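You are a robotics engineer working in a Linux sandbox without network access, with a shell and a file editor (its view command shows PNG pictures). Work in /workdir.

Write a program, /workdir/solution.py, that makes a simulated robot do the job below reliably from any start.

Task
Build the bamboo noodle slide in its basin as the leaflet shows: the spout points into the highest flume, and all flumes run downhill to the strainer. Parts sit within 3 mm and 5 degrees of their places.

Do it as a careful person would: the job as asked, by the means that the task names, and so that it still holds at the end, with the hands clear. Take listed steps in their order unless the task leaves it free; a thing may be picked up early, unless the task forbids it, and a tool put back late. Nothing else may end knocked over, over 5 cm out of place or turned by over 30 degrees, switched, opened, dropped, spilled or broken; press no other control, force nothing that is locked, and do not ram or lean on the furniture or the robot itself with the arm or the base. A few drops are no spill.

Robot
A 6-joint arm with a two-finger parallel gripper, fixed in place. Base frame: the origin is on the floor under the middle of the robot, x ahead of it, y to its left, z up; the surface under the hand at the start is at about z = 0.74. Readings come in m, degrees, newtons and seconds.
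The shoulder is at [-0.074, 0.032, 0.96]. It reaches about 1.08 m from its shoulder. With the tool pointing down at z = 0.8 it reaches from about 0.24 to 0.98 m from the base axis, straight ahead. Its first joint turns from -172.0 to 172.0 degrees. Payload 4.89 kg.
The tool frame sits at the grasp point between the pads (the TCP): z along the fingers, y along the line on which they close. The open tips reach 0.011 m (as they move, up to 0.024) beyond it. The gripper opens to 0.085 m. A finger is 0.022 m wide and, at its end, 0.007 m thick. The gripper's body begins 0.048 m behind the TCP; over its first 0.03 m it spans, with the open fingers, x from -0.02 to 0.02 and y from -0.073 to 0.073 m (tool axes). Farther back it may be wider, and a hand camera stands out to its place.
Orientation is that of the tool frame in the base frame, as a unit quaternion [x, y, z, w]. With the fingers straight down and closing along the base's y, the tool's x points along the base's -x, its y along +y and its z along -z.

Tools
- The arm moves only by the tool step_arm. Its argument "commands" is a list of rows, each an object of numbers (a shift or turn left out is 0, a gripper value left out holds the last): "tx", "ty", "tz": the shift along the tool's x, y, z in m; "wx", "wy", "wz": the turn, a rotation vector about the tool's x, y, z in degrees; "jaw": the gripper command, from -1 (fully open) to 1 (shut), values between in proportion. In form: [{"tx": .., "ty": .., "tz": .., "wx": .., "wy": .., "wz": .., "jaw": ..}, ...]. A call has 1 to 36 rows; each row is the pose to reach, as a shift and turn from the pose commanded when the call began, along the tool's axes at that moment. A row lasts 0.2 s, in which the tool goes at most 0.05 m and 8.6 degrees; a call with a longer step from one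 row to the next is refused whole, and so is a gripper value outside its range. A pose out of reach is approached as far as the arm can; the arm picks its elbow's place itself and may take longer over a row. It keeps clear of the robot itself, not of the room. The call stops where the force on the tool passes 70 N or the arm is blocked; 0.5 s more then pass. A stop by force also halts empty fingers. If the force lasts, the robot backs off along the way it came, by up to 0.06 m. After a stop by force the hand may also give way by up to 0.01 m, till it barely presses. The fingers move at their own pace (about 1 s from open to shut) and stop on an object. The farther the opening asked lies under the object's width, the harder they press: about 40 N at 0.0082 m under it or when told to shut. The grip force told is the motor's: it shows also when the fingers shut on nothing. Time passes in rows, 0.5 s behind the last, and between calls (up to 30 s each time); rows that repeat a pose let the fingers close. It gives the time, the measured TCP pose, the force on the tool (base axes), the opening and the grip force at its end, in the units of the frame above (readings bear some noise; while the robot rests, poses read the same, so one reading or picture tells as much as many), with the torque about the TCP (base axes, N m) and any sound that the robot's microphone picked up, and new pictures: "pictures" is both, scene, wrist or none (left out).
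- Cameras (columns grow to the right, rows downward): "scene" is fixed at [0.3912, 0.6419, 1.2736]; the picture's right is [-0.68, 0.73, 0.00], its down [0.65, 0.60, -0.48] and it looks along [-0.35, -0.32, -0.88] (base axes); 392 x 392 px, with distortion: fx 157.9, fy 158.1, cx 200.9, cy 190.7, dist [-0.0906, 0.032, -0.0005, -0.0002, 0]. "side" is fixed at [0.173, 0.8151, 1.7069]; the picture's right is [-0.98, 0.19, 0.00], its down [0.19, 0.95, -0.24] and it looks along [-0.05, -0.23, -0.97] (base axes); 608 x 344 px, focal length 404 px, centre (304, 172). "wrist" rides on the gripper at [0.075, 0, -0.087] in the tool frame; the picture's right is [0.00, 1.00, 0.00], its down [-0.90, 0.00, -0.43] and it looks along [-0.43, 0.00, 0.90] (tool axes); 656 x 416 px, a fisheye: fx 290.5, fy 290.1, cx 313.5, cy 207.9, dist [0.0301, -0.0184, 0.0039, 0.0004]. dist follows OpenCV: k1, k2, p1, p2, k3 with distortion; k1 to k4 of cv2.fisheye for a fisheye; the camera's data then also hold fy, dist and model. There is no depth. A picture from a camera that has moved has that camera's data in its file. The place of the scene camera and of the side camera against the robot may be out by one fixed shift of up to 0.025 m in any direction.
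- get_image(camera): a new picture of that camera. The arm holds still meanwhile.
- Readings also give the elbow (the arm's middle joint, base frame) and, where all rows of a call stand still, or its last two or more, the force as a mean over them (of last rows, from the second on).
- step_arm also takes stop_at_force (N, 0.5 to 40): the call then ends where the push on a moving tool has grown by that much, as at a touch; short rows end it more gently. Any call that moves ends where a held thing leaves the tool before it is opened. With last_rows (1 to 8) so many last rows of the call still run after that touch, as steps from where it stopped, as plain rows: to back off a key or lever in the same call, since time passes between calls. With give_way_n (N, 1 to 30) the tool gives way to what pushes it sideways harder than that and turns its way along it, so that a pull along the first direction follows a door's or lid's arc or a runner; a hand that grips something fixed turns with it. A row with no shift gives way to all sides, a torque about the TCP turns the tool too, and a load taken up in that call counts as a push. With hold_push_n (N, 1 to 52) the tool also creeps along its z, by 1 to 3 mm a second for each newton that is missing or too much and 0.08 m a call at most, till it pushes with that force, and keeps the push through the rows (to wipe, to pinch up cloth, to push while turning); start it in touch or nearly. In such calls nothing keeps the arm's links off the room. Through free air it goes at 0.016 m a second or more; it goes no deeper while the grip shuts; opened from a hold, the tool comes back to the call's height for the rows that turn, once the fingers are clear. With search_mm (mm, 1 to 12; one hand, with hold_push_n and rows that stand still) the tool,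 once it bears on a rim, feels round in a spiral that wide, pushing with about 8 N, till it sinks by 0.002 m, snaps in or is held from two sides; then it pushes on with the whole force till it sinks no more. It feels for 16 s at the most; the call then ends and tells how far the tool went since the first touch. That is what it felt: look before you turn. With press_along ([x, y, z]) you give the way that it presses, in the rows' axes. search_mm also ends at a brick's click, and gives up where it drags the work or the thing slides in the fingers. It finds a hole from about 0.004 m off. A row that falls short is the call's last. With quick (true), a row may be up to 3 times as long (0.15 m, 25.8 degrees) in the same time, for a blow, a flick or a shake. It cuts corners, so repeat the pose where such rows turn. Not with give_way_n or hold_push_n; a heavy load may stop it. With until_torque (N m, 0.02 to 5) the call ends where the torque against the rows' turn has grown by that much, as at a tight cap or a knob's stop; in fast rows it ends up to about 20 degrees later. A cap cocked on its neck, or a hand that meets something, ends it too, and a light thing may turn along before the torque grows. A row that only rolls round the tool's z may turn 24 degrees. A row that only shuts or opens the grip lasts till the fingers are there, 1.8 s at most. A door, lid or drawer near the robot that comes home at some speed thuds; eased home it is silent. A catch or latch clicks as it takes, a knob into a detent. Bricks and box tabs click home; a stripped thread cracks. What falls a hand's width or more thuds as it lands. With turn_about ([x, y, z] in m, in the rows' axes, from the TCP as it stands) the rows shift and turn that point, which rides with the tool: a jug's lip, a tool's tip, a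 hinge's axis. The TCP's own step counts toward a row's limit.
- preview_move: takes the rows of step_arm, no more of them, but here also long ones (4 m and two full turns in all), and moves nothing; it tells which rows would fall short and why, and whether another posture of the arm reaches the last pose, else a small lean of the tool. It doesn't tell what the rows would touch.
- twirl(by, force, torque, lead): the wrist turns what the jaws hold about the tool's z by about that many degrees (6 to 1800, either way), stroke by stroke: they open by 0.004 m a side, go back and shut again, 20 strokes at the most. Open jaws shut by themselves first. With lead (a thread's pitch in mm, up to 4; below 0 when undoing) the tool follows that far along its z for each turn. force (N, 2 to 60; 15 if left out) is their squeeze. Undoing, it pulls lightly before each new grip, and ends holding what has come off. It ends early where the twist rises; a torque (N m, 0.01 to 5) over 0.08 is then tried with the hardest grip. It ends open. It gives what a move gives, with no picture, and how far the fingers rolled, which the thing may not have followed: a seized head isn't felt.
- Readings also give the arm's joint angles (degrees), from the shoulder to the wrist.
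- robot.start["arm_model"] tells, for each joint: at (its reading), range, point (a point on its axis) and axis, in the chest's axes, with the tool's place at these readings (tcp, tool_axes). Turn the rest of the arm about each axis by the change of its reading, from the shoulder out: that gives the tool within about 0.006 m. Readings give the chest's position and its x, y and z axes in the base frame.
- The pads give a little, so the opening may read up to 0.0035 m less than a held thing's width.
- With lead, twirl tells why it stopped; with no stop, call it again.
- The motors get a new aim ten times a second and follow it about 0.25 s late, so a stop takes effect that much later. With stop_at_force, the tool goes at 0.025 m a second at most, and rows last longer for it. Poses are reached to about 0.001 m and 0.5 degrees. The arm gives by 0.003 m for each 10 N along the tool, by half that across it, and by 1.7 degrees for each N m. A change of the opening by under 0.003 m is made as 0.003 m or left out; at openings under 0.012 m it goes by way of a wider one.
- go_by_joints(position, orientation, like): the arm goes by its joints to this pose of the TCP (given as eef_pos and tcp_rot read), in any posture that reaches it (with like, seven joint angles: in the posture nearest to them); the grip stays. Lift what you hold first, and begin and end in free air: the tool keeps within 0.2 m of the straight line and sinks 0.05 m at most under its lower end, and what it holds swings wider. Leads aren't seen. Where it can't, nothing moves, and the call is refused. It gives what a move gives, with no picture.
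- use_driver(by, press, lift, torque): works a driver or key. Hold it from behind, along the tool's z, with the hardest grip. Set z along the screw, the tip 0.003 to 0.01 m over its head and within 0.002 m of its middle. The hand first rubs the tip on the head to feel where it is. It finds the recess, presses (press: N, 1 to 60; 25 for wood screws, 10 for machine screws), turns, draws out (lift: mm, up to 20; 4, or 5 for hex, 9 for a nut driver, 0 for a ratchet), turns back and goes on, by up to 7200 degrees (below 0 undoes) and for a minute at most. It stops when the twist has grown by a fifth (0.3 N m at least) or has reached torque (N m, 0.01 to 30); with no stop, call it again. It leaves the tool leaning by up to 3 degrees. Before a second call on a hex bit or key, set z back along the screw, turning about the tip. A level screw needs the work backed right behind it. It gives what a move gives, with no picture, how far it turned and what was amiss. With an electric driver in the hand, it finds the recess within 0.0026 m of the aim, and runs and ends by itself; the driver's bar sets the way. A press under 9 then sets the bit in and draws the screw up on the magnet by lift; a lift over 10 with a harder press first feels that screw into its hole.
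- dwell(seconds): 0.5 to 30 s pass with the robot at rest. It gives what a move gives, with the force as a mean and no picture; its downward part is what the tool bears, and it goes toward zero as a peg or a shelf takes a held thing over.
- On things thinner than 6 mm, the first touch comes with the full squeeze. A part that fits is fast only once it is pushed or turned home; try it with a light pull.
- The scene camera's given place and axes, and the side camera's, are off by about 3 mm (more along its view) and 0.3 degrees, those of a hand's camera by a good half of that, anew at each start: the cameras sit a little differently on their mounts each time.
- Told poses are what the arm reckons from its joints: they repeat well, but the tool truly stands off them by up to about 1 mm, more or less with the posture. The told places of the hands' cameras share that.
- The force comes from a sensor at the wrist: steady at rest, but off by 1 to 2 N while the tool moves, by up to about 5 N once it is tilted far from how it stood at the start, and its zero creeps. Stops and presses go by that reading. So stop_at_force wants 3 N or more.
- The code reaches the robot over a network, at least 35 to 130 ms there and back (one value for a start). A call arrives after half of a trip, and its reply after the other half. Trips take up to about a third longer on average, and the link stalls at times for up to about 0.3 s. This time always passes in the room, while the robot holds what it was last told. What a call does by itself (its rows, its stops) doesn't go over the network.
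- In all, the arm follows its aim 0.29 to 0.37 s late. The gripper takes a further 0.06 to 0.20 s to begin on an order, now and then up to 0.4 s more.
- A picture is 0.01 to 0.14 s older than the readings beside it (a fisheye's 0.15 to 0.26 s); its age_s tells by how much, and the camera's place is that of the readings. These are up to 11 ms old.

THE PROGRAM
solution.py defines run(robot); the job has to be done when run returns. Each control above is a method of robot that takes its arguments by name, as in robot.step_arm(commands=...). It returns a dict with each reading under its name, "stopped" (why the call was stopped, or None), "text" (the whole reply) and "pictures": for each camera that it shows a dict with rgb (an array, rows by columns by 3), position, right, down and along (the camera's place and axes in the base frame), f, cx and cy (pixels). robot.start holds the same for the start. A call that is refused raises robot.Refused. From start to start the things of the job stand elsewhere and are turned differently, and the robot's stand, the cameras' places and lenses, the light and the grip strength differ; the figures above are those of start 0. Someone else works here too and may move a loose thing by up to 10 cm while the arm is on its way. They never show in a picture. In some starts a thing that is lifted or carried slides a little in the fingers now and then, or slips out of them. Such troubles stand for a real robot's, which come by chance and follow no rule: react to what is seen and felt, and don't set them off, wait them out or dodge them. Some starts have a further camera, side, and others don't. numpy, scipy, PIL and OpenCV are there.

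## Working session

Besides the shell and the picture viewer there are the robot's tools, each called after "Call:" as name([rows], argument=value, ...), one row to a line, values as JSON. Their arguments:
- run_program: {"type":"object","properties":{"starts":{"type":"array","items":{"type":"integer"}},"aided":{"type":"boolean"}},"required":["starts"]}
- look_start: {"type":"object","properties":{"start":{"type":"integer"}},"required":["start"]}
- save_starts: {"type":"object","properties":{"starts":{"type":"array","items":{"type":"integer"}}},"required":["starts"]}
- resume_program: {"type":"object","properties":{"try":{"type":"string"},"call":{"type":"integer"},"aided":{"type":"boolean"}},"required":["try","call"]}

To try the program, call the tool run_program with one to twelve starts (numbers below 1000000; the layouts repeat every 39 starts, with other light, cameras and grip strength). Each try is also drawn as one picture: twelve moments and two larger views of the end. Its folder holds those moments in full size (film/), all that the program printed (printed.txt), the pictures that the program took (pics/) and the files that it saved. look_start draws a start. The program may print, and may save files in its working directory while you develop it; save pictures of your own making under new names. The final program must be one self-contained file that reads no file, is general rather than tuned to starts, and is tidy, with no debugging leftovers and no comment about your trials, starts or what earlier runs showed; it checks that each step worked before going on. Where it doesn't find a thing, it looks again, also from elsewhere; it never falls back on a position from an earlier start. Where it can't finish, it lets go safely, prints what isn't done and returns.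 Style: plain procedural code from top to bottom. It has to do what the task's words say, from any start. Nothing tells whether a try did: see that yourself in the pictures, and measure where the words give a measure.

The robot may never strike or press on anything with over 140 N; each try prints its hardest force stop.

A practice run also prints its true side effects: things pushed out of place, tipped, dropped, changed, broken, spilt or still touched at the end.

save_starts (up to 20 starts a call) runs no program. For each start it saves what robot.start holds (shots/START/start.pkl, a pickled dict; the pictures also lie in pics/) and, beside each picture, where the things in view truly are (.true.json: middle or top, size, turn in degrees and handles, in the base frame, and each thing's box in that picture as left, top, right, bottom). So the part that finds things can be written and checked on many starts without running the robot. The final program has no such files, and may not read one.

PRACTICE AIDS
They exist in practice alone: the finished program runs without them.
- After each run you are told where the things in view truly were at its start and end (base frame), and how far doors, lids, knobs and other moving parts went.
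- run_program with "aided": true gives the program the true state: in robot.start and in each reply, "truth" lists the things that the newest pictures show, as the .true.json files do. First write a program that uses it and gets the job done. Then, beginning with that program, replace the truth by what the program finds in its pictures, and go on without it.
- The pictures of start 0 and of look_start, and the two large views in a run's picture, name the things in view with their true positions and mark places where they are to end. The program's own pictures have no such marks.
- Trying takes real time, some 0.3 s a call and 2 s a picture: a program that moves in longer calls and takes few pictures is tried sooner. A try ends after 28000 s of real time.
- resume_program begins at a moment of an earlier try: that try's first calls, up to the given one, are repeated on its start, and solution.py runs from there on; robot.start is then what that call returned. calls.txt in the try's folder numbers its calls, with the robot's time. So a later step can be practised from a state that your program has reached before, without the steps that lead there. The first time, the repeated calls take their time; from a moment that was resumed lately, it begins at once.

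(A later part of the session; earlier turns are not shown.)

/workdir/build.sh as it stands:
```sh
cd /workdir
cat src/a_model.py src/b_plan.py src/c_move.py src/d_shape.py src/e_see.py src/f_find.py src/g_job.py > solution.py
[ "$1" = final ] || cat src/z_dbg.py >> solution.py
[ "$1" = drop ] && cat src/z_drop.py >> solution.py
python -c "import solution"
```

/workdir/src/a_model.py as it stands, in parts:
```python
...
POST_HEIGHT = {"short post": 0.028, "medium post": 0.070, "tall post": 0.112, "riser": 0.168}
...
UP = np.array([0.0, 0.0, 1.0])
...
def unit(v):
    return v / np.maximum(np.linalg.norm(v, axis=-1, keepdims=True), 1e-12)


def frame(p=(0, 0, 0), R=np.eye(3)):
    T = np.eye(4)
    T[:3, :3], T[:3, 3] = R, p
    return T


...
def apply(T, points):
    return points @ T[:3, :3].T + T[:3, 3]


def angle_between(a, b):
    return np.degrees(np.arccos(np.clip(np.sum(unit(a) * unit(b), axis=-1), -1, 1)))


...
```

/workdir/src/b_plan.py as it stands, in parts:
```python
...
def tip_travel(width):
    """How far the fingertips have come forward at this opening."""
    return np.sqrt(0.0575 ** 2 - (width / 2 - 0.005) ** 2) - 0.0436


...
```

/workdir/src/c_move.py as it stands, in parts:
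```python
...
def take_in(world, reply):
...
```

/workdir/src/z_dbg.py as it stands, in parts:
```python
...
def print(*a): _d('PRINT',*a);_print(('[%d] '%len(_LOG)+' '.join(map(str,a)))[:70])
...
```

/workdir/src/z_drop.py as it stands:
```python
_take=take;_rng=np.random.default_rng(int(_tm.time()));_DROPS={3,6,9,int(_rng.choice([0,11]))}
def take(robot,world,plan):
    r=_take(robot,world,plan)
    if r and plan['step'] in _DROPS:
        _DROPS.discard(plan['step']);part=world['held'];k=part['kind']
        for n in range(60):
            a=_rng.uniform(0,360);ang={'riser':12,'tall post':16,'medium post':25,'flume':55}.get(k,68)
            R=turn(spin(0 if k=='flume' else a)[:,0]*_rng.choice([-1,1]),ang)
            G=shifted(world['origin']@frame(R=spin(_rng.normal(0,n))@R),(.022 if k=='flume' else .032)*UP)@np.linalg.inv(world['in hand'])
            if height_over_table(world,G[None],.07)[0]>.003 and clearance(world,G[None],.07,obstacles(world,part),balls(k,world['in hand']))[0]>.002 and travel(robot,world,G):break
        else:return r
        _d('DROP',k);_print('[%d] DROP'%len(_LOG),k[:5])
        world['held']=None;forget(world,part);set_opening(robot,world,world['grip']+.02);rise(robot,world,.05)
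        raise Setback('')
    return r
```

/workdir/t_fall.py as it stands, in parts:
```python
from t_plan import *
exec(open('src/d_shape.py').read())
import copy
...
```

```bash
cd /workdir && cat src/e_see.py src/f_find.py
```

```text
# ---------------------------------------------------------------- pictures
def project(view, points):
    """Columns and rows at which the fisheye shows points of the base frame."""
    p = (points - view["pose"][:3, 3]) @ view["pose"][:3, :3]
    radius = np.hypot(p[..., 0], p[..., 1]) + 1e-12
    angle = np.arctan2(radius, p[..., 2])
    scale = angle * np.polyval([*view["dist"][::-1], 1], np.minimum(angle, 1.4) ** 2) / radius
    return view["centre"] + view["focal"] * p[..., :2] * scale[..., None]


def pick_pixels(image, pixels):
    """Nearest pixels; those outside the picture are taken from its border."""
    column = np.clip(np.rint(pixels[..., 0]), 0, image.shape[1] - 1).astype(int)
    row = np.clip(np.rint(pixels[..., 1]), 0, image.shape[0] - 1).astype(int)
    return image[row, column]


def ramp(values, low, high):
    return np.clip((values - low) / (high - low), 0, 1)


def without_cast(rgb, where):
    """Evens out red and blue so that the cooler, plain areas of a picture look about grey."""
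    red, _, blue = rgb[where & (rgb.min(2) > 40) & (rgb.max(2) < 248)].T.astype(float)
    cast = np.quantile(np.log(red / blue), 0.3) + 0.05 if len(red) else 0
    gains = np.exp(np.clip(cast, -0.25, 0.25) * np.array([-0.5, 0, 0.5]))
    return np.minimum(rgb * gains, 250 * gains.min()).astype(np.float32)


def likeness(rgb):
    """How much each pixel looks plain, green, straw and brown."""
    smooth = cv2.GaussianBlur(rgb, (0, 0), 0.7)
    red, green, blue = np.moveaxis(np.log((smooth + 8) / np.maximum(280 - smooth, 20)), 2, 0)
    yellow = (red + green) / 2 - blue
    hue = np.degrees(np.arctan2(red - green, np.maximum(yellow, 0.01)))
    bamboo = ramp(yellow + 0.25 * np.maximum(green - red - 0.35, 0), 0.18, 0.42)
    warm = bamboo * ramp(hue, -22, -10)
    return np.dstack([1 - bamboo, bamboo * ramp(hue, -8, -20), warm * ramp(hue, 40, 16),
                      warm * ramp(hue, -8, 13)]).astype(np.float32)


def make_view(reply, mount=np.eye(4)):
    picture = reply["pictures"]["wrist"]
    told = frame(picture["position"], np.column_stack([picture[axis] for axis in ("right", "down", "along")]))
    told[:3, :3] = Rotation.from_matrix(told[:3, :3]).as_matrix()
    view = {"pose": told @ mount, "dist": picture["dist"], "centre": np.array([picture["cx"], picture["cy"]]),
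            "focal": np.array([picture["f"], picture["fy"]])}
    rows, columns = np.indices(picture["rgb"].shape[:2])
    free = (np.hypot(columns - picture["cx"], rows - picture["cy"]) < 1.1 * picture["f"]).astype(np.uint8)
    free[[0, 1, -2, -1]] = free[:, [0, 1, -2, -1]] = 0
    signs = np.array([(x, y, z) for x in (-1, 1) for y in (-1, 1) for z in (-1, 0, 1)])
    for middle, half in zip(*hand_boxes(reply["gripper_width"])):
        if middle[2] > -0.08:
            corners = project(view, apply(tool_pose(reply), middle + signs * (half + 0.001)))
            cv2.fillConvexPoly(free, cv2.convexHull(np.rint(corners).astype(np.int32)), 0)
    view["free"] = free > 0
    balanced = without_cast(picture["rgb"], view["free"])
    view["likes"] = likeness(balanced)
    view["light"] = balanced.mean(2)
    view["burnt"] = ramp(picture["rgb"][..., :2].min(2).astype(np.float32), 242, 250)  # may be pale straw
    view["tones"] = balanced ** 2 @ np.float32([[0.33, 0.9, 0.4], [0.34, -0.9, 0.4], [0.33, 0, -0.8]])
    return view


def extent(view, thing):
    """The corners of the box that a thing takes up in a picture."""
    pixels = project(view, apply(thing["pose"], shape(thing["kind"])["middles"][::5]))
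    return pixels.min(0) - 15, pixels.max(0) + 15


def may_glare(colours, normals):
    """The level top of a post can mirror a lamp and lose its colour."""
    return (colours == GREEN) & (normals[:, 2] > 0.95)


def draw(view, things, around):
    """Which face shows in each pixel around some of the things, and what there is to know about those faces."""
    eye = view["pose"][:3, 3]
    boxes = np.array([extent(view, thing) for thing in around]).reshape(-1, 2, 2)
    low, high = np.maximum(boxes[:, 0].min(0, initial=1e4), 0), np.minimum(boxes[:, 1].max(0, initial=0), 700)
    layers = []
    for number, thing in enumerate(things):
        model, T = shape(thing["kind"]), thing["pose"]
        first, last = extent(view, thing)
        if (last < low).any() or (first > high).any():
            continue
        middles, normals = apply(T, model["middles"]), model["normals"] @ T[:3, :3].T
        ahead = (unit(middles - eye) @ view["pose"][:3, 2] > 0.3) & (np.sum(normals * (eye - middles), 1) > 0)
        layers.append((project(view, apply(T, model["quads"][ahead])), middles[ahead], normals[ahead],
                       model["colours"][ahead], np.full(ahead.sum(), number)))
    layers.append((np.zeros((1, 4, 2)), np.zeros((1, 3)), np.zeros((1, 3)), [0], [-1]))
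    corners, middles, normals, colours, owners = (np.concatenate(arrays) for arrays in zip(*layers))
    distance = np.linalg.norm(middles - eye, axis=1) + 0.02 * (colours >= GREY) * (normals[:, 2] > 0.5)
    canvas = np.full(view["free"].shape, -1, np.int32)
    corners = np.rint(corners * 16).astype(np.int32)
    wanted = np.flatnonzero(np.all((corners.max(1) > 16 * low) & (corners.min(1) < 16 * high), axis=1))
    for face in wanted[np.argsort(-distance[wanted])].tolist():
        cv2.fillConvexPoly(canvas, corners[face], face, shift=4)
    return {"faces": canvas, "middles": middles, "normals": normals, "colours": colours, "owners": owners,
            "glossy": may_glare(colours, normals)}


def outline(view, thing, drawing):
    """Visible points on the edges of a thing, the outward direction in the picture, and the colours on both sides."""
    model, T = shape(thing["kind"]), thing["pose"]
    eye = apply(np.linalg.inv(T), view["pose"][:3, 3])
    facing = np.sum(model["normals"] * unit(eye - model["middles"]), 1)
    own, other = model["faces"], model["across"]
    crease = np.sum(model["normals"][own] * model["normals"][other], 1) < 0.5
    border = (model["colours"][own] != model["colours"][other]) | crease
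    edge_on = 0.12 * crease  # the two edges of such a face can't be told apart
    live = (facing[own] > edge_on) & ((facing[other] <= edge_on) | border & (own < other) | (own == other))
    ends, colours = model["ends"][live], model["colours"][own[live]]
    pixels = project(view, apply(T, ends))
    along = pixels[:, 1] - pixels[:, 0]
    lengths = np.linalg.norm(along, axis=1)
    counts = np.clip(np.ceil(lengths / 3), 1, 8).astype(int)
    edge = np.repeat(np.arange(len(ends)), counts)
    share = (np.arange(len(edge)) - (np.cumsum(counts) - counts)[edge] + 0.5) / counts[edge]
    out = unit(along[edge, ::-1] * (-1, 1))
    places = apply(T, ends[edge, 0] + share[:, None] * (ends[edge, 1] - ends[edge, 0]))
    pixels = project(view, places)
    inner, outer = (pick_pixels(drawing["faces"], pixels + side * out) for side in (-1.5, 1.8))
    visible = np.sum((places - drawing["middles"][outer]) * drawing["normals"][outer], 1) > -0.0007
    visible &= drawing["colours"][inner] == colours[edge]
    visible &= pick_pixels(view["free"], pixels + 3 * out) & pick_pixels(view["free"], pixels - 3 * out)
    edges = {"places": places, "out": out, "pixels": pixels, "lengths": (lengths / counts)[edge],
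             "inner": colours[edge], "outer": drawing["colours"][outer], "glossy": drawing["glossy"][inner]}
    return {name: values[visible] for name, values in edges.items()}


def match_edges(view, edges, reach):
    """How far outward of each drawn edge the picture has one of that sort, and how clear that is."""
    steps = np.arange(-reach - 2.5, reach + 2.6, 0.5)
    at = (edges["pixels"][:, None] + steps[:, None] * edges["out"][:, None]).astype(np.float32)
    tones, likes, burnt = (cv2.remap(view[name], at, None, cv2.INTER_LINEAR) for name in ("tones", "likes", "burnt"))
    change = (tones[:, 2:-6] - tones[:, 6:-2]) / (2 * np.sqrt(tones[..., :1].mean(1, keepdims=True) + 130))
    strength = np.linalg.norm(change, axis=2)
    inner, outer = edges["inner"][:, None], edges["outer"][:, None]
    own = np.take_along_axis(likes, np.where(inner < WHITE, inner, 0)[..., None], 2)[..., 0]
    inside, outside = np.maximum(own, burnt * (inner == STRAW))[:, :-8], own[:, 8:]
    fitting = np.where((inner == outer) | (inner >= WHITE), inside, np.maximum(inside - 0.85 * outside, 0))
    fitting *= (inner != WHITE) | (outer == WHITE) | (change[..., 0] > 0)
    peaks = (strength[:, 1:-1] >= strength[:, :-2]) & (strength[:, 1:-1] > strength[:, 2:])
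    peaks &= pick_pixels(view["free"], at[:, 5:-5])
    clear = peaks * fitting[:, 1:-1] * strength[:, 1:-1] / (strength[:, 1:-1] + 15) * (strength[:, 1:-1] > 6)
    best = np.argmax(clear * (1 - 0.4 * np.abs(steps[5:-5]) / reach), axis=1)
    rows = np.arange(len(best))
    before, peak, after = (strength[rows, best + k] for k in range(3))
    return steps[5 + best] + 0.25 * (after - before) / np.maximum(2 * peak - before - after, 1e-6), clear[rows, best]


def motion(values):
    """The pose that a shift in mm and a turn in degrees make."""
    return frame(values[:3] / 1000, Rotation.from_rotvec(values[3:6], degrees=True).as_matrix())


def leverage(slopes, places, axes):
    """Pixels that edges move outward for each mm and degree of a motion along and about some axes."""
    return np.hstack([slopes @ axes[:3, :3] / 1000,
                      np.radians(np.cross(places - axes[:3, 3], slopes) @ axes[:3, :3])])


def fit(views, group, others, spread, reaches=(9, 6, 4, 2.5, 2), axes=None, mount_spread=(0,) * 6):
    """Moves a group of things as one until their edges lie on those in the pictures.

    A spread tells how far off a pose may be, in mm along and degrees about the axes.
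    Returns the correction for the camera's mount and how uncertain the group's pose remains.
    """
    axes = frame(group[0]["pose"][:3, 3]) if axes is None else axes
    origins = [np.linalg.inv(axes) @ thing["pose"] for thing in group]
    cameras = [view["pose"] for view in views]
    stiffness = 1 / np.maximum(np.r_[spread, mount_spread], 1e-4) ** 2
    total, information = np.zeros(12), np.diag(stiffness)
    for reach in reaches:
        rows = [np.zeros((0, 14))]
        for view in views:
            drawing = draw(view, group + others, group)
            for thing in group:
                edges = outline(view, thing, drawing)
                if len(edges["out"]) > 3:
                    offsets, clear = match_edges(view, edges, reach)
                    moved = project(view, edges["places"] + 1e-5 * np.eye(3)[:, None]) - edges["pixels"]
                    slopes = np.sum(moved * edges["out"], 2).T / 1e-5
                    trust = np.where((edges["inner"] == edges["outer"]) & (reach > 3), 0.15, 1)
                    trust[edges["inner"] == GREY] = 0.01 if reach > 2 else 0.3  # the wall's edges lie close together
                    rows.append(np.c_[leverage(slopes, edges["places"], shifted(axes, axes[:3, :3] @ total[:3] / 1000)),
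                                      -leverage(slopes, edges["places"], view["pose"]),
                                      offsets, clear * trust * edges["lengths"] / 3])
        rows = np.vstack(rows)
        step = np.zeros(12)
        for scale in reach * np.array([1, 0.5, 0.33, 0.33, 0.33]):
            weights = rows[:, 13] / (1 + ((rows[:, 12] - rows[:, :12] @ step) / scale) ** 2) ** 2
            information = rows[:, :12].T @ (rows[:, :12] * weights[:, None]) + np.diag(stiffness)
            step = np.linalg.solve(information, rows[:, :12].T @ (weights * rows[:, 12]) - stiffness * total)
        total += step
        for thing, origin in zip(group, origins):
            thing["pose"] = axes @ motion(total) @ origin
        for view, camera in zip(views, cameras):
            view["pose"] = camera @ motion(total[6:])
    return motion(total[6:]), np.sqrt(np.diag(np.linalg.inv(information))[:6])


def judge(views, thing, others):
    """How many pixels of a thing should show, the share that has its colours, and the share of its outline found."""
    pixels = coloured = length = found = 0
    for view in views:
        drawing = draw(view, [thing] + others, [thing])
        shown = (drawing["owners"][drawing["faces"]] == 0) & view["free"]
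        faces = drawing["faces"][shown]
        colours = drawing["colours"][faces]
        likes = view["likes"][shown][np.arange(len(faces)), np.where(colours < WHITE, colours, 0)]
        bleached = (view["burnt"][shown] > 0.5) & (colours == STRAW) & (drawing["normals"][faces, 2] > 0.9)
        pixels += np.where(drawing["glossy"][faces] | bleached, likes, 1).sum()
        coloured += likes.sum()
        edges = outline(view, thing, drawing)
        if len(edges["out"]):
            offsets, clear = match_edges(view, edges, 2)
            hits = ramp(clear, 0.05, 0.2) * ramp(np.abs(offsets), 1.8, 0.8)
            counted = edges["lengths"] * np.where(edges["inner"] != edges["outer"], 1, 0.5 * (edges["inner"] < WHITE))
            length += counted @ np.where(edges["glossy"], np.maximum(hits, 0.3), 1)
            found += counted @ hits
    return pixels, coloured / max(pixels, 1), found / max(length, 1)


def support(views, thing, others):
    """How much of the pictures speaks for a thing, less what speaks against it."""
    pixels, coloured, outlined = judge(views, thing, others)
    return pixels * (coloured - 0.5) * (1 + outlined)


# ---------------------------------------------------------------- finding things
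def where_posts_show(picture, table):
    """Roughly where the scene camera sees green parts, or None."""
    rows, columns = np.nonzero(likeness(without_cast(picture["rgb"], True))[..., GREEN] > 0.9)
    rays = (np.outer((columns - picture["cx"]) / picture["f"], picture["right"])
            + np.outer((rows - picture["cy"]) / picture["f"], picture["down"]) + picture["along"])
    rays = rays[rays[:, 2] < -0.1]
    places = picture["position"] + rays * (table + 0.04 - picture["position"][2]) / rays[:, 2:]
    places = places[np.linalg.norm(places[:, :2], axis=1) < 0.9]
    return np.median(places, axis=0) if len(places) > 30 else None


def basin_guesses(view, table):
    """Poses at which a white ring and pegs show in a picture, with how well they do."""
    pitch = 0.002
    grid = plane_grid(view["pose"][:3, 3], 0.45, pitch, table + BASIN_FLOOR + 0.005)
    pixels = project(view, grid).astype(np.float32)
    light = np.log(cv2.remap(view["light"], pixels, None, cv2.INTER_LINEAR) + 10)
    bright = cv2.GaussianBlur(light, (0, 0), 0.8) - cv2.GaussianBlur(light, (0, 0), 3)
    bright = ramp(bright, 0, 0.08) * pick_pixels(view["likes"][..., 0] * view["free"], pixels)
    thin = cv2.dilate(bright, np.ones((2, 2)))
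    ring = sum(np.roll(layer, -np.rint(p[1::-1] / pitch).astype(int), (0, 1)) * sign / 24
               for layer, radius, sign in ((thin, 0.0274, 1), (bright, 0.019, -1)) for p in circle(radius, 0, 24))
    peaks = np.argwhere((ring == ndimage.maximum_filter(ring, 15)) & (ring > 0.35))
    spots = cv2.blur(bright, (3, 3))
    spots = cv2.dilate(spots, np.ones((3, 3))) - cv2.blur(bright, (13, 13))
    yaws = np.arange(0, 360, 1.5)
    offsets = (BASIN_PEGS - BASIN_RING) @ spin(yaws)[:, :2, :2].transpose(0, 2, 1) / pitch
    guesses = []
    for row, column in peaks:
        pegs = pick_pixels(spots, offsets + (column, row)).mean(1)
        R = spin(yaws[np.argmax(pegs)])
        middle = grid[row, column, :2] - R[:2, :2] @ BASIN_RING
        guesses.append((ring[row, column] * pegs.max(), frame((*middle, table), R)))
    return guesses


def find_basin(views, table):
    guesses = [(score, pose, view) for view in views for score, pose in basin_guesses(view, table) if score > 0.2]
    for score, pose, view in sorted(guesses, key=lambda guess: -guess[0])[:4]:
        basin = {"kind": "basin", "pose": pose}
        fit([view], [basin], [], (8, 8, 4, 0.5, 0.5, 4), (5, 4, 3, 2))
        if score * judge([view], basin, [])[2] > 0.18:
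            return {"kind": "basin", "pose": frame((*basin["pose"][:2, 3], table), spin(heading(basin["pose"][:3, 0])))}
    return None


def find_leaflet(views, basin):
    """The sheet leans behind one of the basin's long sides: its white margin stands out from the table."""
    def contrast(poses, points, inward):
        total = 0
        for view in views:
            inside, outside = (project(view, (points + side * inward) @ poses[:, :3, :3].transpose(0, 2, 1)
                                       + poses[:, None, :3, 3]) for side in (0.004, -0.005))
            light, plain = view["light"], view["likes"][..., 0] * view["free"]
            step = np.clip((pick_pixels(light, inside) - pick_pixels(light, outside)) / 20, -1, 1)
            total = total + np.mean(step * pick_pixels(plain, inside) * pick_pixels(plain, outside), axis=1)
        return total / len(views)

    slope = np.array([0, 0.589, 0.808])
    poses = np.array([basin["pose"] @ frame(R=spin(side)) @ frame((0, distance, 0), spin(yaw)) for side in (0, 180)
                      for distance in np.arange(0.115, 0.22, 0.002) for yaw in np.arange(-15, 15.1, 0.75)])
    scores = contrast(poses, np.outer(np.linspace(-0.14, 0.14, 40), (1, 0, 0)), slope)
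    if scores.max() < 0.25:
        return None
    poses = np.array([poses[np.argmax(scores)] @ frame((x, 0, 0)) for x in np.arange(-0.12, 0.12, 0.002)])
    sides = np.array([(x, 0, 0) + s * slope for x in (-0.21, 0.21) for s in np.linspace(0.005, 0.09, 12)])
    scores = (contrast(poses, sides, -np.sign(sides) * (1, 0, 0))
              + 3 * contrast(poses, np.outer(np.linspace(-0.21, 0.21, 106), (1, 0, 0)), slope))
    return {"kind": "leaflet", "pose": poses[np.argmax(scores)]}


def unexplained(view, known):
    """For each pixel and colour: positive where it speaks for a part not yet known, negative where against.

    Wide patches of a colour, such as a floor beyond the table, count for little.
    """
    drawing = draw(view, known, known)
    colours = drawing["colours"][drawing["faces"]]
    taken = cv2.dilate(((colours > 0) & (colours < WHITE)).astype(np.uint8), np.ones((3, 3)))
    plain = view["likes"][..., :1]
    evidence = 1.3 * view["likes"] - 0.7 * plain - 0.3
    evidence[..., :1] = 1 - 2 * plain
    evidence *= (view["free"] & (taken == 0))[..., None]
    in_favour = np.maximum(evidence, 0)
    return evidence - 0.8 * in_favour * cv2.blur(in_favour, (61, 61))


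def search(world, views, kind, tilt):
    """The part of this kind and tilt that best accounts for what the known things leave unexplained, or None."""
    model, known = shape(kind), things_but(world)
    evidence = [unexplained(view, known) for view in views]
    probes = np.searchsorted(np.cumsum(model["areas"]), (np.arange(90) + 0.5) / 90 * model["areas"].sum())
    middle = np.average(model["middles"], 0, model["areas"])
    R = Rotation.from_euler("zyx", tilt, degrees=True).as_matrix()
    height = (R[2] @ middle - (model["quads"] @ R[2]).min()) * UP
    cells = plane_grid((0, 0), 0.45, 0.005, 0).reshape(-1, 3)
    cells[np.all(np.abs(cells[:, :2]) < BASIN_SIZE / 2, axis=1), 2] = BASIN_FLOOR
    cells = apply(world["basin"]["pose"], cells) + height
    votes = [pick_pixels(cv2.dilate(e[..., 0], np.ones((5, 5))), project(view, cells))
             for view, e in zip(views, evidence)]
    cells = cells[(np.sum(votes, 0) > 0.3) & (np.sum(votes, 0) > 0.25 * np.sum(np.abs(votes), 0))]
    yaws = np.arange(0, 360, 10 if any(tilt) or kind not in ROUND else 360)
    turned = [frame(R=spin(yaw) @ R) @ frame(-middle) for yaw in yaws]
    scores = np.zeros((len(yaws), len(cells)))
    for row, T in zip(scores, turned):
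        points = cells[:, None] + apply(T, model["middles"][probes])
        normals, colours = model["normals"][probes] @ T[:3, :3].T, model["colours"][probes]
        for view, e in zip(views, evidence):
            facing = np.maximum(unit(view["pose"][:3, 3] - cells) @ normals.T, 0)
            votes = pick_pixels(e, project(view, points))[:, np.arange(len(probes)), colours]
            row += np.sum(np.maximum(votes, may_glare(colours, normals) - 1.0) * facing, 1)
    finds, least = [], 0
    for _ in range(8):
        if scores.max(initial=0) <= least:
            break
        row, cell = np.unravel_index(np.argmax(scores), scores.shape)
        part = {"kind": kind, "pose": shifted(turned[row], cells[cell]), "step": None}
        fit(views, [part], known, FALLEN if any(tilt) else STANDING, (7, 5, 3, 2), frame(cells[cell]))
        pixels, coloured, outlined = judge(views, part, known)
        if pixels > 300 and coloured > 0.6 and outlined > 0.4:
            finds.append({**part, "rating": coloured * outlined})
            least = max(least, 0.75 * scores[row, cell])
        settled = (np.abs(wrap(yaws - yaws[row])) < 30) | (outlined < 0.25)
        scores[np.outer(settled, np.linalg.norm(cells - cells[cell], axis=1) < 0.04)] = 0
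    return max(finds, key=lambda part: part["rating"], default=None)
```

```bash
cd /workdir && cat src/g_job.py; cat t_ref.py
```

```text
# ---------------------------------------------------------------- looking
def look(robot, world):
    reply = robot.step_arm(commands=[{"tx": 0.0}], pictures="wrist")
    take_in(world, reply)
    return make_view(reply, world["mount"])


def look_from(robot, world, site, stands):
    """Pictures from some stands, given as x, y, z and the hand's turn in a frame; or from as near them as can be."""
    views = []
    for x, y, z, yaw in stands:
        for share, more in [(share, more) for share in (1, 0.75, 0.5, 0) for more in (0, 25, -25)]:
            goal = site @ frame((x * share, y * share, z), spin(yaw + more - 90) @ FINGERS_DOWN)
            if clearance(world, goal[None], OPEN, obstacles(world))[0] > 0.02 and travel(robot, world, goal, OPEN):
                views.append(look(robot, world))
                break
    return views


def work_site(world):
    """The basin's frame, turned so that y points to the leaflet."""
    pose = world["basin"]["pose"]
    behind = world["leaflet"] and pose[:3, 1] @ world["leaflet"]["pose"][:3, 1] < 0
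    return pose @ frame(R=spin(180 if behind else 0))


def on_table(world, part):
    return part["pose"][2, 2] > 0.999 and abs(part["pose"][2, 3] - world["table"]) < 0.003


def refit(world, views, part, spread, reaches=(7, 5, 3, 2), axes=None):
    """Fits a part anew near where it is thought to be.  False, and no change, where it doesn't show there.

    Edges pull it in from nearby only.  The second try reaches farther than the first, and as long as the fit
    is not a good one, it starts over from farther off.  Of two fits that are about as good, the nearer one wins.
    """
    others = things_but(world, part)
    axes = part["pose"] if axes is None else axes
    spread = np.array([*spread[:5], 0 if part["kind"] in ROUND else spread[5]])
    rng = np.random.default_rng(0)
    best, merit, (pixels, coloured, outlined) = part, -1, (0, 0, 0)
    for tries in range(20):
        leaps = rng.normal(0, spread * (1, 1, 1, 2.5, 2.5, 2.5), (4, 6)) * (rng.random((4, 6)) < 0.6)
        trials = [{**part, "pose": axes @ motion(leap) @ np.linalg.inv(axes) @ best["pose"]} for leap in leaps]
        scores = [support(views[:2], trial, others) for trial in trials if tries > 1]
        trial = trials[np.argmax(scores)] if scores else dict(part)
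        trial["doubt"] = fit(views, [trial], others, spread, reaches if tries else reaches[-3:], axes)[1]
        verdict = judge(views, trial, others)
        worth = verdict[1] * verdict[2] - min(10 * np.linalg.norm((trial["pose"] - part["pose"])[:3, 3]), 0.08)
        if verdict[0] >= 0.6 * pixels and worth > merit + 0.02:
            best, merit, (pixels, coloured, outlined) = trial, worth, verdict
        if tries and coloured * outlined > 0.81 - 0.01 * tries:
            break
    shows = pixels > 100 and coloured > 0.45 and outlined > 0.45
    if shows:
        part.update(best, rating=coloured * outlined)
    return shows


def rated(world, views, kind, pose):
    """A part of this kind near a pose, if the pictures show one there; else None."""
    part = {"kind": kind, "pose": pose, "step": None}
    return part if refit(world, views, part, SEATED) else None


def refit_loose(world, views, part):
    return refit(world, views, part, STANDING if on_table(world, part) else FALLEN)


def kind_shown(world, views, part):
    """Standing posts differ in height alone: the kind that the pictures bear out best at a part's place."""
    if part["kind"] not in POST_HEIGHT or not on_table(world, part):
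        return part["kind"]
    return max(POST_HEIGHT, key=lambda kind: support(views, {**part, "kind": kind}, things_but(world, part)))


def refit_slide(world, views, spread, reaches, mount_spread=(0,) * 6):
    """Fits the basin and all that is built in it as one, and the camera's mount if that is given a spread."""
    group = [world["basin"]] + [part for part in world["parts"] if part["step"] is not None]
    correction, _ = fit(views, group, things_but(world, *group), spread, reaches, None, mount_spread)
    world["mount"] = world["mount"] @ correction
    return judge(views, world["basin"], things_but(world, world["basin"]))


def follow_slide(world, view):
    """Refits the slide in a picture taken over it: finely, then more widely, and keeps the better fit."""
    if off_basin(world, world["tool"]) < 0.03:
        outlined = refit_slide(world, [view], (1.5, 1.5, 0, 0, 0, 0.5), (3, 2, 2))[2]
        poses = [(thing, thing["pose"]) for thing in things_but(world)]
        if refit_slide(world, [view], (4, 4, 0, 0, 0, 0.5), (10, 7, 4, 2, 2))[2] < outlined:
            for thing, pose in poses:
                thing["pose"] = pose


def is_gone(world, view, part):
    pixels, coloured, _ = judge([view], part, things_but(world, part))
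    return pixels > 500 and coloured < 0.3


def check_parts(world, view):
    """A part that is gone from its place may stand anywhere, also in the arm's way."""
    for part in world["parts"]:
        if is_gone(world, view, part):
            raise Setback(f"the {part['kind']} is gone from its place")


def is_seated(world, part, step):
    off = np.linalg.inv(step_pose(world, step)) @ part["pose"]
    turned = 0 if part["kind"] in ROUND else abs(heading(off[:3, 0]))
    return np.linalg.norm(off[:3, 3]) < 0.0027 and angle_between(off[:3, 2], UP) < 3 and turned < 3.5


def book_in(world, part, step):
    """Counts a part as built in if it sits at the place of a step."""
    part["step"] = step if is_seated(world, part, step) else None
    if part["step"] is not None:
        part["pose"] = step_pose(world, step)
    return part["step"] is not None


def open_steps(world):
    return [step for step in range(len(STEPS)) if all(part["step"] != step for part in world["parts"])]


def missing(world):
    return [kind for kind in BY_SIZE for _ in range(sum(step[0] == kind for step in STEPS)
                                                    - sum(part["kind"] == kind for part in world["parts"]))]


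def locate_basin(robot, world):
    """Looks down from high up, first where the scene camera sees the kit, until the basin shows."""
    if world["tool"][2, 3] < world["table"] + HIGH:
        rise(robot, world, world["table"] + HIGH - world["tool"][2, 3])
    spots = [world["tool"][:3, 3]]
    hint = where_posts_show(robot.start["pictures"]["scene"], world["table"])
    if hint is not None:
        spots = [hint, (hint + spots[0]) / 2] + spots
    yaw = heading(world["tool"][:3, 0]) + 90
    for spot in spots:
        for more in (0, 90, -90, 180):
            views = look_from(robot, world, frame((*spot[:2], world["table"])), [(0, 0, HIGH, yaw + more)])
            world["basin"] = find_basin(views, world["table"])
            if world["basin"]:
                return
    raise Setback("the basin was not found")


def locate_leaflet(robot, world):
    site = world["basin"]["pose"]
    if (heading(site[:3, 0]) - heading(world["tool"][:3, 0])) % 360 > 180:
        site = site @ frame(R=spin(180))
    for yaws in ((0, 180), (90, -90), (30, 150)):
        views = look_from(robot, world, site, [(0, 0, HIGH, yaw) for yaw in yaws])
        refit_slide(world, views, (8, 8, 0, 0, 0, 3), (6, 4, 3, 2), MOUNT)
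        world["leaflet"] = find_leaflet(views, world["basin"]) if views else None
        if world["leaflet"]:
            return


def find_missing(world, views):
    """Searches the pictures for the parts that are not accounted for: standing, tipped over or at their steps."""
    wanted = missing(world)
    while wanted:
        kind = wanted.pop(0)
        finds = [search(world, views, kind, (0, 0, 0))]
        steps = [step for step in open_steps(world) if STEPS[step][0] == kind]
        if world["kit area"] is not None:
            finds += [search(world, views, kind, tilt) for tilt in TIPPED[kind]]
            finds += [rated(world, views, kind, step_pose(world, step)) for step in steps]
        part = max(filter(None, finds), key=lambda part: part["rating"] + 0.1 * part["pose"][2, 2], default=None)
        shown = part and kind_shown(world, views, part)
        if shown != kind and shown in missing(world):
            world["parts"].append({**part, "kind": shown})
            wanted = missing(world)
        elif part:
            world["parts"].append(part)
            any(book_in(world, part, step) for step in steps)


def survey(robot, world):
    """Looks the table over, checks what is known and finds what is missing.  Returns the pictures."""
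    views = look_from(robot, world, work_site(world), OVERVIEW)
    if refit_slide(world, views, (3, 3, 0, 0, 0, 1), (5, 3, 2))[2] < 0.35:
        world["basin"] = find_basin(views, world["table"]) or world["basin"]
    for part in sorted(world["parts"], key=lambda part: -part["pose"][2, 3]):
        if covered(world, part):
            continue
        shows = refit_loose(world, views, part) if part["step"] is None else refit(world, views, part, SEATED)
        if not shows or kind_shown(world, views, part) != part["kind"]:
            forget(world, part)
        elif part["step"] is not None:
            book_in(world, part, part["step"])
    find_missing(world, views)
    for stands in SECOND_LOOKS:
        if missing(world):
            more = look_from(robot, world, work_site(world), stands)
            find_missing(world, more)
            views += more
    return views


def calibrate(robot, world, views):
    """Seen from close by with the hand turned three ways, the basin tells how the camera sits on its mount."""
    views = views + look_from(robot, world, work_site(world), CLOSE_LOOKS)
    refit_slide(world, views, (5, 5, 0, 0, 0, 2), (5, 3, 2, 2), MOUNT)
    for part in world["parts"]:
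        refit_loose(world, views, part)
    footprints = [balls(thing["kind"], thing["pose"])[:, :2] for thing in things_but(world, world["leaflet"])]
    world["kit area"] = cv2.convexHull(np.vstack(footprints).astype(np.float32))


# ---------------------------------------------------------------- taking and setting down
def take(robot, world, plan):
    """Grips the part of a plan and lifts it.  False where it stands elsewhere, so that a new plan is needed."""
    part, hold, way = plan["part"], plan["hold"], plan["way"]
    planned = part["pose"]
    part["tried"] = [*part.get("tried", []), planned @ hold]
    if not travel(robot, world, shifted(planned @ hold, HOVER * way), plan["width"] + APPROACH):
        raise Setback(f"there is no way to the {part['kind']}")
    view = look(robot, world)
    refit_loose(world, [view], part)
    check_parts(world, view)
    if np.abs(balls(part["kind"], part["pose"]) - balls(part["kind"], planned)).max() > 0.005:
        part["tried"] = []
        return False
    hover = shifted(part["pose"] @ hold, HOVER * way)
    glide(robot, world, hover)
    if not feel_down(robot, world, HOVER, 5, way):
        view = look(robot, world)
        refit_loose(world, [view], part)
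        if np.linalg.norm((part["pose"] @ hold - world["tool"])[:3, 3]) < 0.004 and not is_gone(world, view, part):
            in_hand = np.linalg.inv(world["tool"]) @ part["pose"]
            set_opening(robot, world, 0)
            if abs(world["opening"] - plan["width"]) < 0.003:
                world.update({"held": part, "in hand": in_hand, "grip": world["opening"], "origin": part["pose"]})
                part["step"] = None
                rise(robot, world, LIFT)
                return True
            set_opening(robot, world, plan["width"] + APPROACH)
    glide(robot, world, hover)
    raise Setback(f"the fingers did not get round the {part['kind']}")


def measure(robot, world):
    """Finds how the held part sits in the fingers, and where the basin is, in one picture."""
    part, view = world["held"], look(robot, world)
    closing, axis = world["tool"][:3, 1], part["pose"][:3, 2]
    axis = unit(axis - closing * (axis @ closing))
    pads = apply(world["tool"], (tip_travel(world["grip"]) - 0.008) * UP)
    axes = frame(pads, np.column_stack([np.cross(closing, axis), closing, axis]))
    spread = (3, 1, 5, 3, 4, 1) if part["kind"] == "flume" else (3, 1, 8, 0.5, 4, 8)
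    if refit(world, [view], part, spread, (12, 8, 5, 3, 2), axes) and part["doubt"][4] < 0.9:
        world["in hand"] = np.linalg.inv(world["tool"]) @ part["pose"]
    part["pose"] = world["tool"] @ world["in hand"]
    follow_slide(world, view)


def over(world, goal, height):
    """The tool pose that has the held part straight over a goal, which is given in the basin's frame."""
    return shifted(world["basin"]["pose"] @ goal @ np.linalg.inv(world["in hand"]), height * UP)


def carry(robot, world, goals):
    """Brings the held part over one of the goals, and returns that one in the basin's frame; or None."""
    goals = np.linalg.inv(world["basin"]["pose"]) @ goals
    for tries in range(4):
        best = best_goal(world, world["basin"]["pose"] @ goals, np.linalg.inv(world["in hand"]), world["grip"],
                         obstacles(world, world["held"]), world["tool"])
        if best is None:
            return None
        goal = np.linalg.inv(world["basin"]["pose"]) @ best[0]
        off = np.linalg.inv(over(world, goal, SIGHT)) @ world["tool"]
        if tries and np.linalg.norm(off[:3, 3]) < 0.006 and np.trace(off[:3, :3]) > 2.997:
            return goal
        if not travel(robot, world, over(world, goal, SIGHT)):
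            return None
        measure(robot, world)
    return None


def height_over(world, goal):
    return (world["tool"] - over(world, goal, 0))[2, 3]


def seat(robot, world, goal):
    """Lowers the held part onto its goal and presses it home.  Where it lands on a peg's top, it tries beside.

    A flume is pressed harder only once it is well on its pegs, as it would else roll out of the fingers.
    """
    on_pegs = 0.006 if world["held"]["kind"] == "flume" else NEAR
    for nudge in NUDGES:
        glide(robot, world, over(world, goal, NEAR))
        measure(robot, world)
        glide(robot, world, shifted(over(world, goal, NEAR), nudge))
        if feel_down(robot, world, NEAR + 0.008, 8) and 0.0015 < height_over(world, goal) < on_pegs:
            feel_down(robot, world, 0.015, 12)
        measure(robot, world)
        if abs(height_over(world, goal)) < 0.003:
            return True
        rise(robot, world, max(NEAR - height_over(world, goal), 0.005))
        if world["opening"] < world["grip"] - 0.001:  # it has begun to roll and needs a new grip
            break
    return False


def aim_spout(robot, world, goal):
    """A press may roll the cup between the pads: turns it back on its peg."""
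    cup = world["held"]["pose"]
    off = heading(cup[:3, 0]) - heading((world["basin"]["pose"] @ goal)[:3, 0])
    if abs(wrap(off)) > 1:
        glide(robot, world, cup @ frame(R=spin(-off)) @ np.linalg.inv(world["in hand"]))


def let_go(robot, world):
    world["held"] = None
    set_opening(robot, world, world["grip"] + RELEASE)
    rise(robot, world, HOVER)


def put_back(robot, world):
    """Sets the held part down where it came from or on a free place; failing that, lowers it where it is."""
    part = world["held"]
    for goals in [world["origin"][None]] + [alike(part["kind"], pose) for pose in free_places(world, part)[:8]]:
        goal = carry(robot, world, goals)
        if goal is not None:
            glide(robot, world, over(world, goal, SIGHT))
            break
    feel_down(robot, world, world["tool"][2, 3] - world["table"], 5)
    let_go(robot, world)


def transfer(robot, world, plan):
    """Carries out a plan, and checks in a picture that the part ends where it should."""
    part, step = plan["part"], plan["step"]
    if not take(robot, world, plan):
        return
    goal = carry(robot, world, plan["goals"])
    if goal is None or not seat(robot, world, goal):
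        raise Setback(f"the {part['kind']} could not be set in its place")
    if part["kind"] == "spout cup" and step is not None:
        aim_spout(robot, world, goal)
    let_go(robot, world)
    part["pose"] = world["basin"]["pose"] @ goal
    view = look(robot, world)
    follow_slide(world, view)
    if not (refit_loose(world, [view], part) if step is None else refit(world, [view], part, SEATED)):
        raise Setback(f"the {part['kind']} did not stay where it was put")
    if step is not None and not book_in(world, part, step):
        part["step"] = step
        raise Setback(f"the {part['kind']} may not sit right")
    check_parts(world, view)


def drag(robot, world, part, start, goal):
    """Lays the shut fingertips on a fallen post and draws it along."""
    if not travel(robot, world, shifted(start, HOVER * UP), 0):
        raise Setback(f"there is no way to the {part['kind']}")
    check_parts(world, look(robot, world))
    if feel_down(robot, world, HOVER + 0.005, 4):
        shift = (goal - start)[:3, 3]
        send(robot, world, [shifted(world["tool"], share * shift) for share in np.linspace(0, 1, 20)], hold_push_n=5)
        part["pose"] = shifted(part["pose"], shift)
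    rise(robot, world, HOVER)
    world["unsure"] = True


# ---------------------------------------------------------------- the job
def work(robot, world):
    """Does what is due next.  True once all steps are done and a last look has borne that out."""
    if world["held"]:
        put_back(robot, world)
    if world["basin"] is None:
        locate_basin(robot, world)
        locate_leaflet(robot, world)
    if world["unsure"] or not open_steps(world):
        views = survey(robot, world)
        if world["kit area"] is None:
            calibrate(robot, world, views)
        world["unsure"] = False
        if not open_steps(world):
            return True
    step = open_steps(world)[0]
    plan = plan_step(world, step) or plan_detour(world, step) or plan_clearing(world, step)
    if plan:
        transfer(robot, world, plan)
    elif plan := plan_drag(world, step):
        drag(robot, world, *plan)
    else:
        raise Setback(f"no {STEPS[step][0]} can be brought to its place")
    return False


def withdraw(robot, world):
    """Leaves the hand empty, open and well above the table."""
    if world["held"]:
        put_back(robot, world)
    if world["basin"]:
        look_from(robot, world, work_site(world), [(0, -0.1, HIGH, 0)])


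def run(robot):
    start = robot.start
    world = {"table": TABLE_HEIGHT, "shoulder": np.add(start["chest position"], start["arm_model"]["point"][0]),
             "mount": np.eye(4), "basin": None, "leaflet": None, "kit area": None, "parts": [], "held": None,
             "unsure": True}
    take_in(world, start)
    in_a_row = 0
    for _ in range(5 * len(STEPS)):
        try:
            if work(robot, world):
                break
            in_a_row = 0
        except (Setback, robot.Refused) as setback:
            print(f"Setback: {setback}.")
            world["unsure"] = True
            in_a_row += 1
            if in_a_row == 6:
                break
    for _ in range(2):
        try:
            withdraw(robot, world)
            break
        except (Setback, robot.Refused) as setback:
            print(f"Setback: {setback}.")
    if open_steps(world):
        print("Not done:", ", ".join(f"step {step + 1} ({STEPS[step][0]})" for step in open_steps(world)))
import pickle,glob,sys,copy
for f in('a_model','b_plan','c_move','d_shape','e_see','f_find'): exec(open(f'src/{f}.py').read())
exec(open('/tmp/g_old.py').read());old=refit
exec(open('src/g_job.py').read());new=refit
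R=[]
for d in sorted(sum([glob.glob(f'runs/{a}*') for a in sys.argv[1:]],[])):
    L=pickle.load(open(d+'/log.pkl','rb'))
    for i,o in enumerate(L):
        w=o.get('world')
        if not(w and 'measure<carry' in o['tag'] and w['held'] and o.get('truth')):continue
        p=o['pictures']['wrist'];p['rgb']=cv2.imdecode(p['rgb'],1);take_in(w,o);v=make_view(o,w['mount']);part=w['held'];P0=part['pose'];k=part['kind']
        c=np.array({'flume':(0,0,.025),'spout cup':(.0145,0,.023),'strainer':(0,0,.0173)}.get(k) or (0,0,POST_HEIGHT[k]/2+.0054))
        t=min(o['truth'],key=lambda t:np.linalg.norm(t['centre']-apply(P0,c)))
        closing, axis = w["tool"][:3, 1], part["pose"][:3, 2]
        axis = unit(axis - closing * (axis @ closing));pads = apply(w["tool"], (tip_travel(w["grip"]) - 0.008) * UP)
        axes = frame(pads, np.column_stack([np.cross(closing, axis), closing, axis]));out=[]
        for f in(old,new):
            part['pose']=P0;part['rating']=0;ok=f(w,[v],part,(3,1,5,3,4,1) if k=='flume' else (3,1,8,.5,4,8),(12,8,5,3,2),axes)
            if not ok or part['doubt'][4]>=.9:part['pose']=P0
            e=(apply(part['pose'],c)-t['centre'])*1000
            out+=[part['rating'],abs(angle_between(part['pose'][:3,2],UP)-t['tilt']),np.linalg.norm(e)]
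        R.append(out)
        if max(out[1],out[4])>2.5 or max(out[2],out[5])>3.2:print(d[5:].replace('start',''),i,k[:5],'true %d | %.2f t%.1f e%.1f | %.2f t%.1f e%.1f'%(t['tilt'],*out))
R=np.array(R);print(len(R),np.quantile(R[:,[1,2,4,5]],[.5,.9,.98],axis=0).round(1).tolist())
```

```bash
cd /workdir && cat > t_ref2.py <<'E'
import pickle,glob,sys,copy
def load(see):
    g={}
    for f in('src/a_model.py','src/b_plan.py','src/c_move.py','src/d_shape.py',see,'src/f_find.py','src/g_job.py'): exec(open(f).read(),g)
    return g
O=load('/tmp/e_see_old.py');N=load('src/e_see.py');globals().update(N)
R=[]
for d in sorted(sum([glob.glob(f'runs/{a}*') for a in sys.argv[1:]],[])):
    L=pickle.load(open(d+'/log.pkl','rb'))
    for i,o in enumerate(L):
        w=o.get('world')
        if not(w and 'measure<' in o['tag'] and w['held'] and o.get('truth')):continue
        if w['held']['kind']!='flume' and i%3:continue
        p=o['pictures']['wrist'];p['rgb']=cv2.imdecode(p['rgb'],1)
        try: take_in(w,o)
        except Setback: continue
        part=w['held'];P0=part['pose'];k=part['kind']
        c=np.array({'flume':(0,0,.025),'spout cup':(.0145,0,.023),'strainer':(0,0,.0173)}.get(k) or (0,0,POST_HEIGHT[k]/2+.0054))
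        t=min(o['truth'],key=lambda t:np.linalg.norm(t['centre']-apply(P0,c)))
        closing, axis = w["tool"][:3, 1], part["pose"][:3, 2]
        axis = unit(axis - closing * (axis @ closing));pads = apply(w["tool"], (tip_travel(w["grip"]) - 0.008) * UP)
        axes = frame(pads, np.column_stack([np.cross(closing, axis), closing, axis]));out=[]
        for g in(O,N):
            v=g['make_view'](o,w['mount'])
            part['pose']=P0;part['rating']=0;ok=g['refit'](w,[v],part,(3,1,5,3,4,1) if k=='flume' else (3,1,8,.5,4,8),(12,8,5,3,2),axes)
            if not ok or part['doubt'][4]>=.9:part['pose']=P0
            e=(apply(part['pose'],c)-t['centre'])*1000
            out+=[part['rating'],abs(angle_between(part['pose'][:3,2],UP)-t['tilt']),np.linalg.norm(e)]
        R.append(out+[k=='flume',(v['burnt']>.5).mean()])
        if abs(out[1]-out[4])>1 or abs(out[2]-out[5])>1:print(d[5:].replace('start',''),i,k[:5],'true %d | %.2f t%.1f e%.1f | %.2f t%.1f e%.1f'%(t['tilt'],*out),'burnt %.2f'%R[-1][-1],flush=True)
R=np.array(R)
for fl in(1,0):
    S=R[R[:,6]==fl];print(fl,len(S),np.quantile(S[:,[1,2,4,5]],[.5,.9,.98,1],axis=0).round(2).tolist(),S[:,[0,3]].mean(0).round(3))
E
(timeout 560 python t_ref2.py 028 030_start102 > /tmp/r1.txt 2>&1 & timeout 560 python t_ref2.py 029 030_start103 > /tmp/r2.txt 2>&1; wait); cat /tmp/r1.txt /tmp/r2.txt
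```

```text
1 103 [[0.5, 1.14, 0.5, 1.14], [0.86, 1.93, 0.86, 1.93], [1.12, 3.21, 1.12, 3.21], [1.53, 3.71, 1.53, 3.71]] [0.89 0.89]
0 90 [[0.3, 1.13, 0.3, 1.13], [0.54, 1.78, 0.54, 1.78], [0.67, 2.27, 0.67, 2.27], [0.76, 2.32, 0.76, 2.32]] [0.853 0.853]
1 171 [[0.47, 1.12, 0.47, 1.12], [0.98, 1.77, 0.98, 1.77], [2.64, 2.22, 2.64, 2.22], [3.16, 2.57, 3.16, 2.57]] [0.889 0.889]
0 162 [[0.28, 1.09, 0.28, 1.09], [0.55, 1.72, 0.55, 1.72], [0.77, 2.19, 0.77, 2.19], [1.82, 3.43, 1.82, 3.43]] [0.82 0.82]
```

```bash
cd /workdir && sh build.sh final && awk 'length>120' solution.py | wc -l && diff solution.py sol_031.py.txt; grep -n "truth\|pickle\|open(" solution.py
```

```text
0
802d801
<     view["burnt"] = ramp(picture["rgb"][..., :2].min(2).astype(np.float32), 242, 250)  # may be pale straw
878c877
<     tones, likes, burnt = (cv2.remap(view[name], at, None, cv2.INTER_LINEAR) for name in ("tones", "likes", "burnt"))
---
>     tones, likes = (cv2.remap(view[name], at, None, cv2.INTER_LINEAR) for name in ("tones", "likes"))
883c882
<     inside, outside = np.maximum(own, burnt * (inner == STRAW))[:, :-8], own[:, 8:]
---
>     inside, outside = own[:, :-8], own[:, 8:]
955,956c954
<         bleached = (view["burnt"][shown] > 0.5) & (colours == STRAW) & (drawing["normals"][faces, 2] > 0.9)
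<         pixels += np.where(drawing["glossy"][faces] | bleached, likes, 1).sum()
---
>         pixels += np.where(drawing["glossy"][faces], likes, 1).sum()
```

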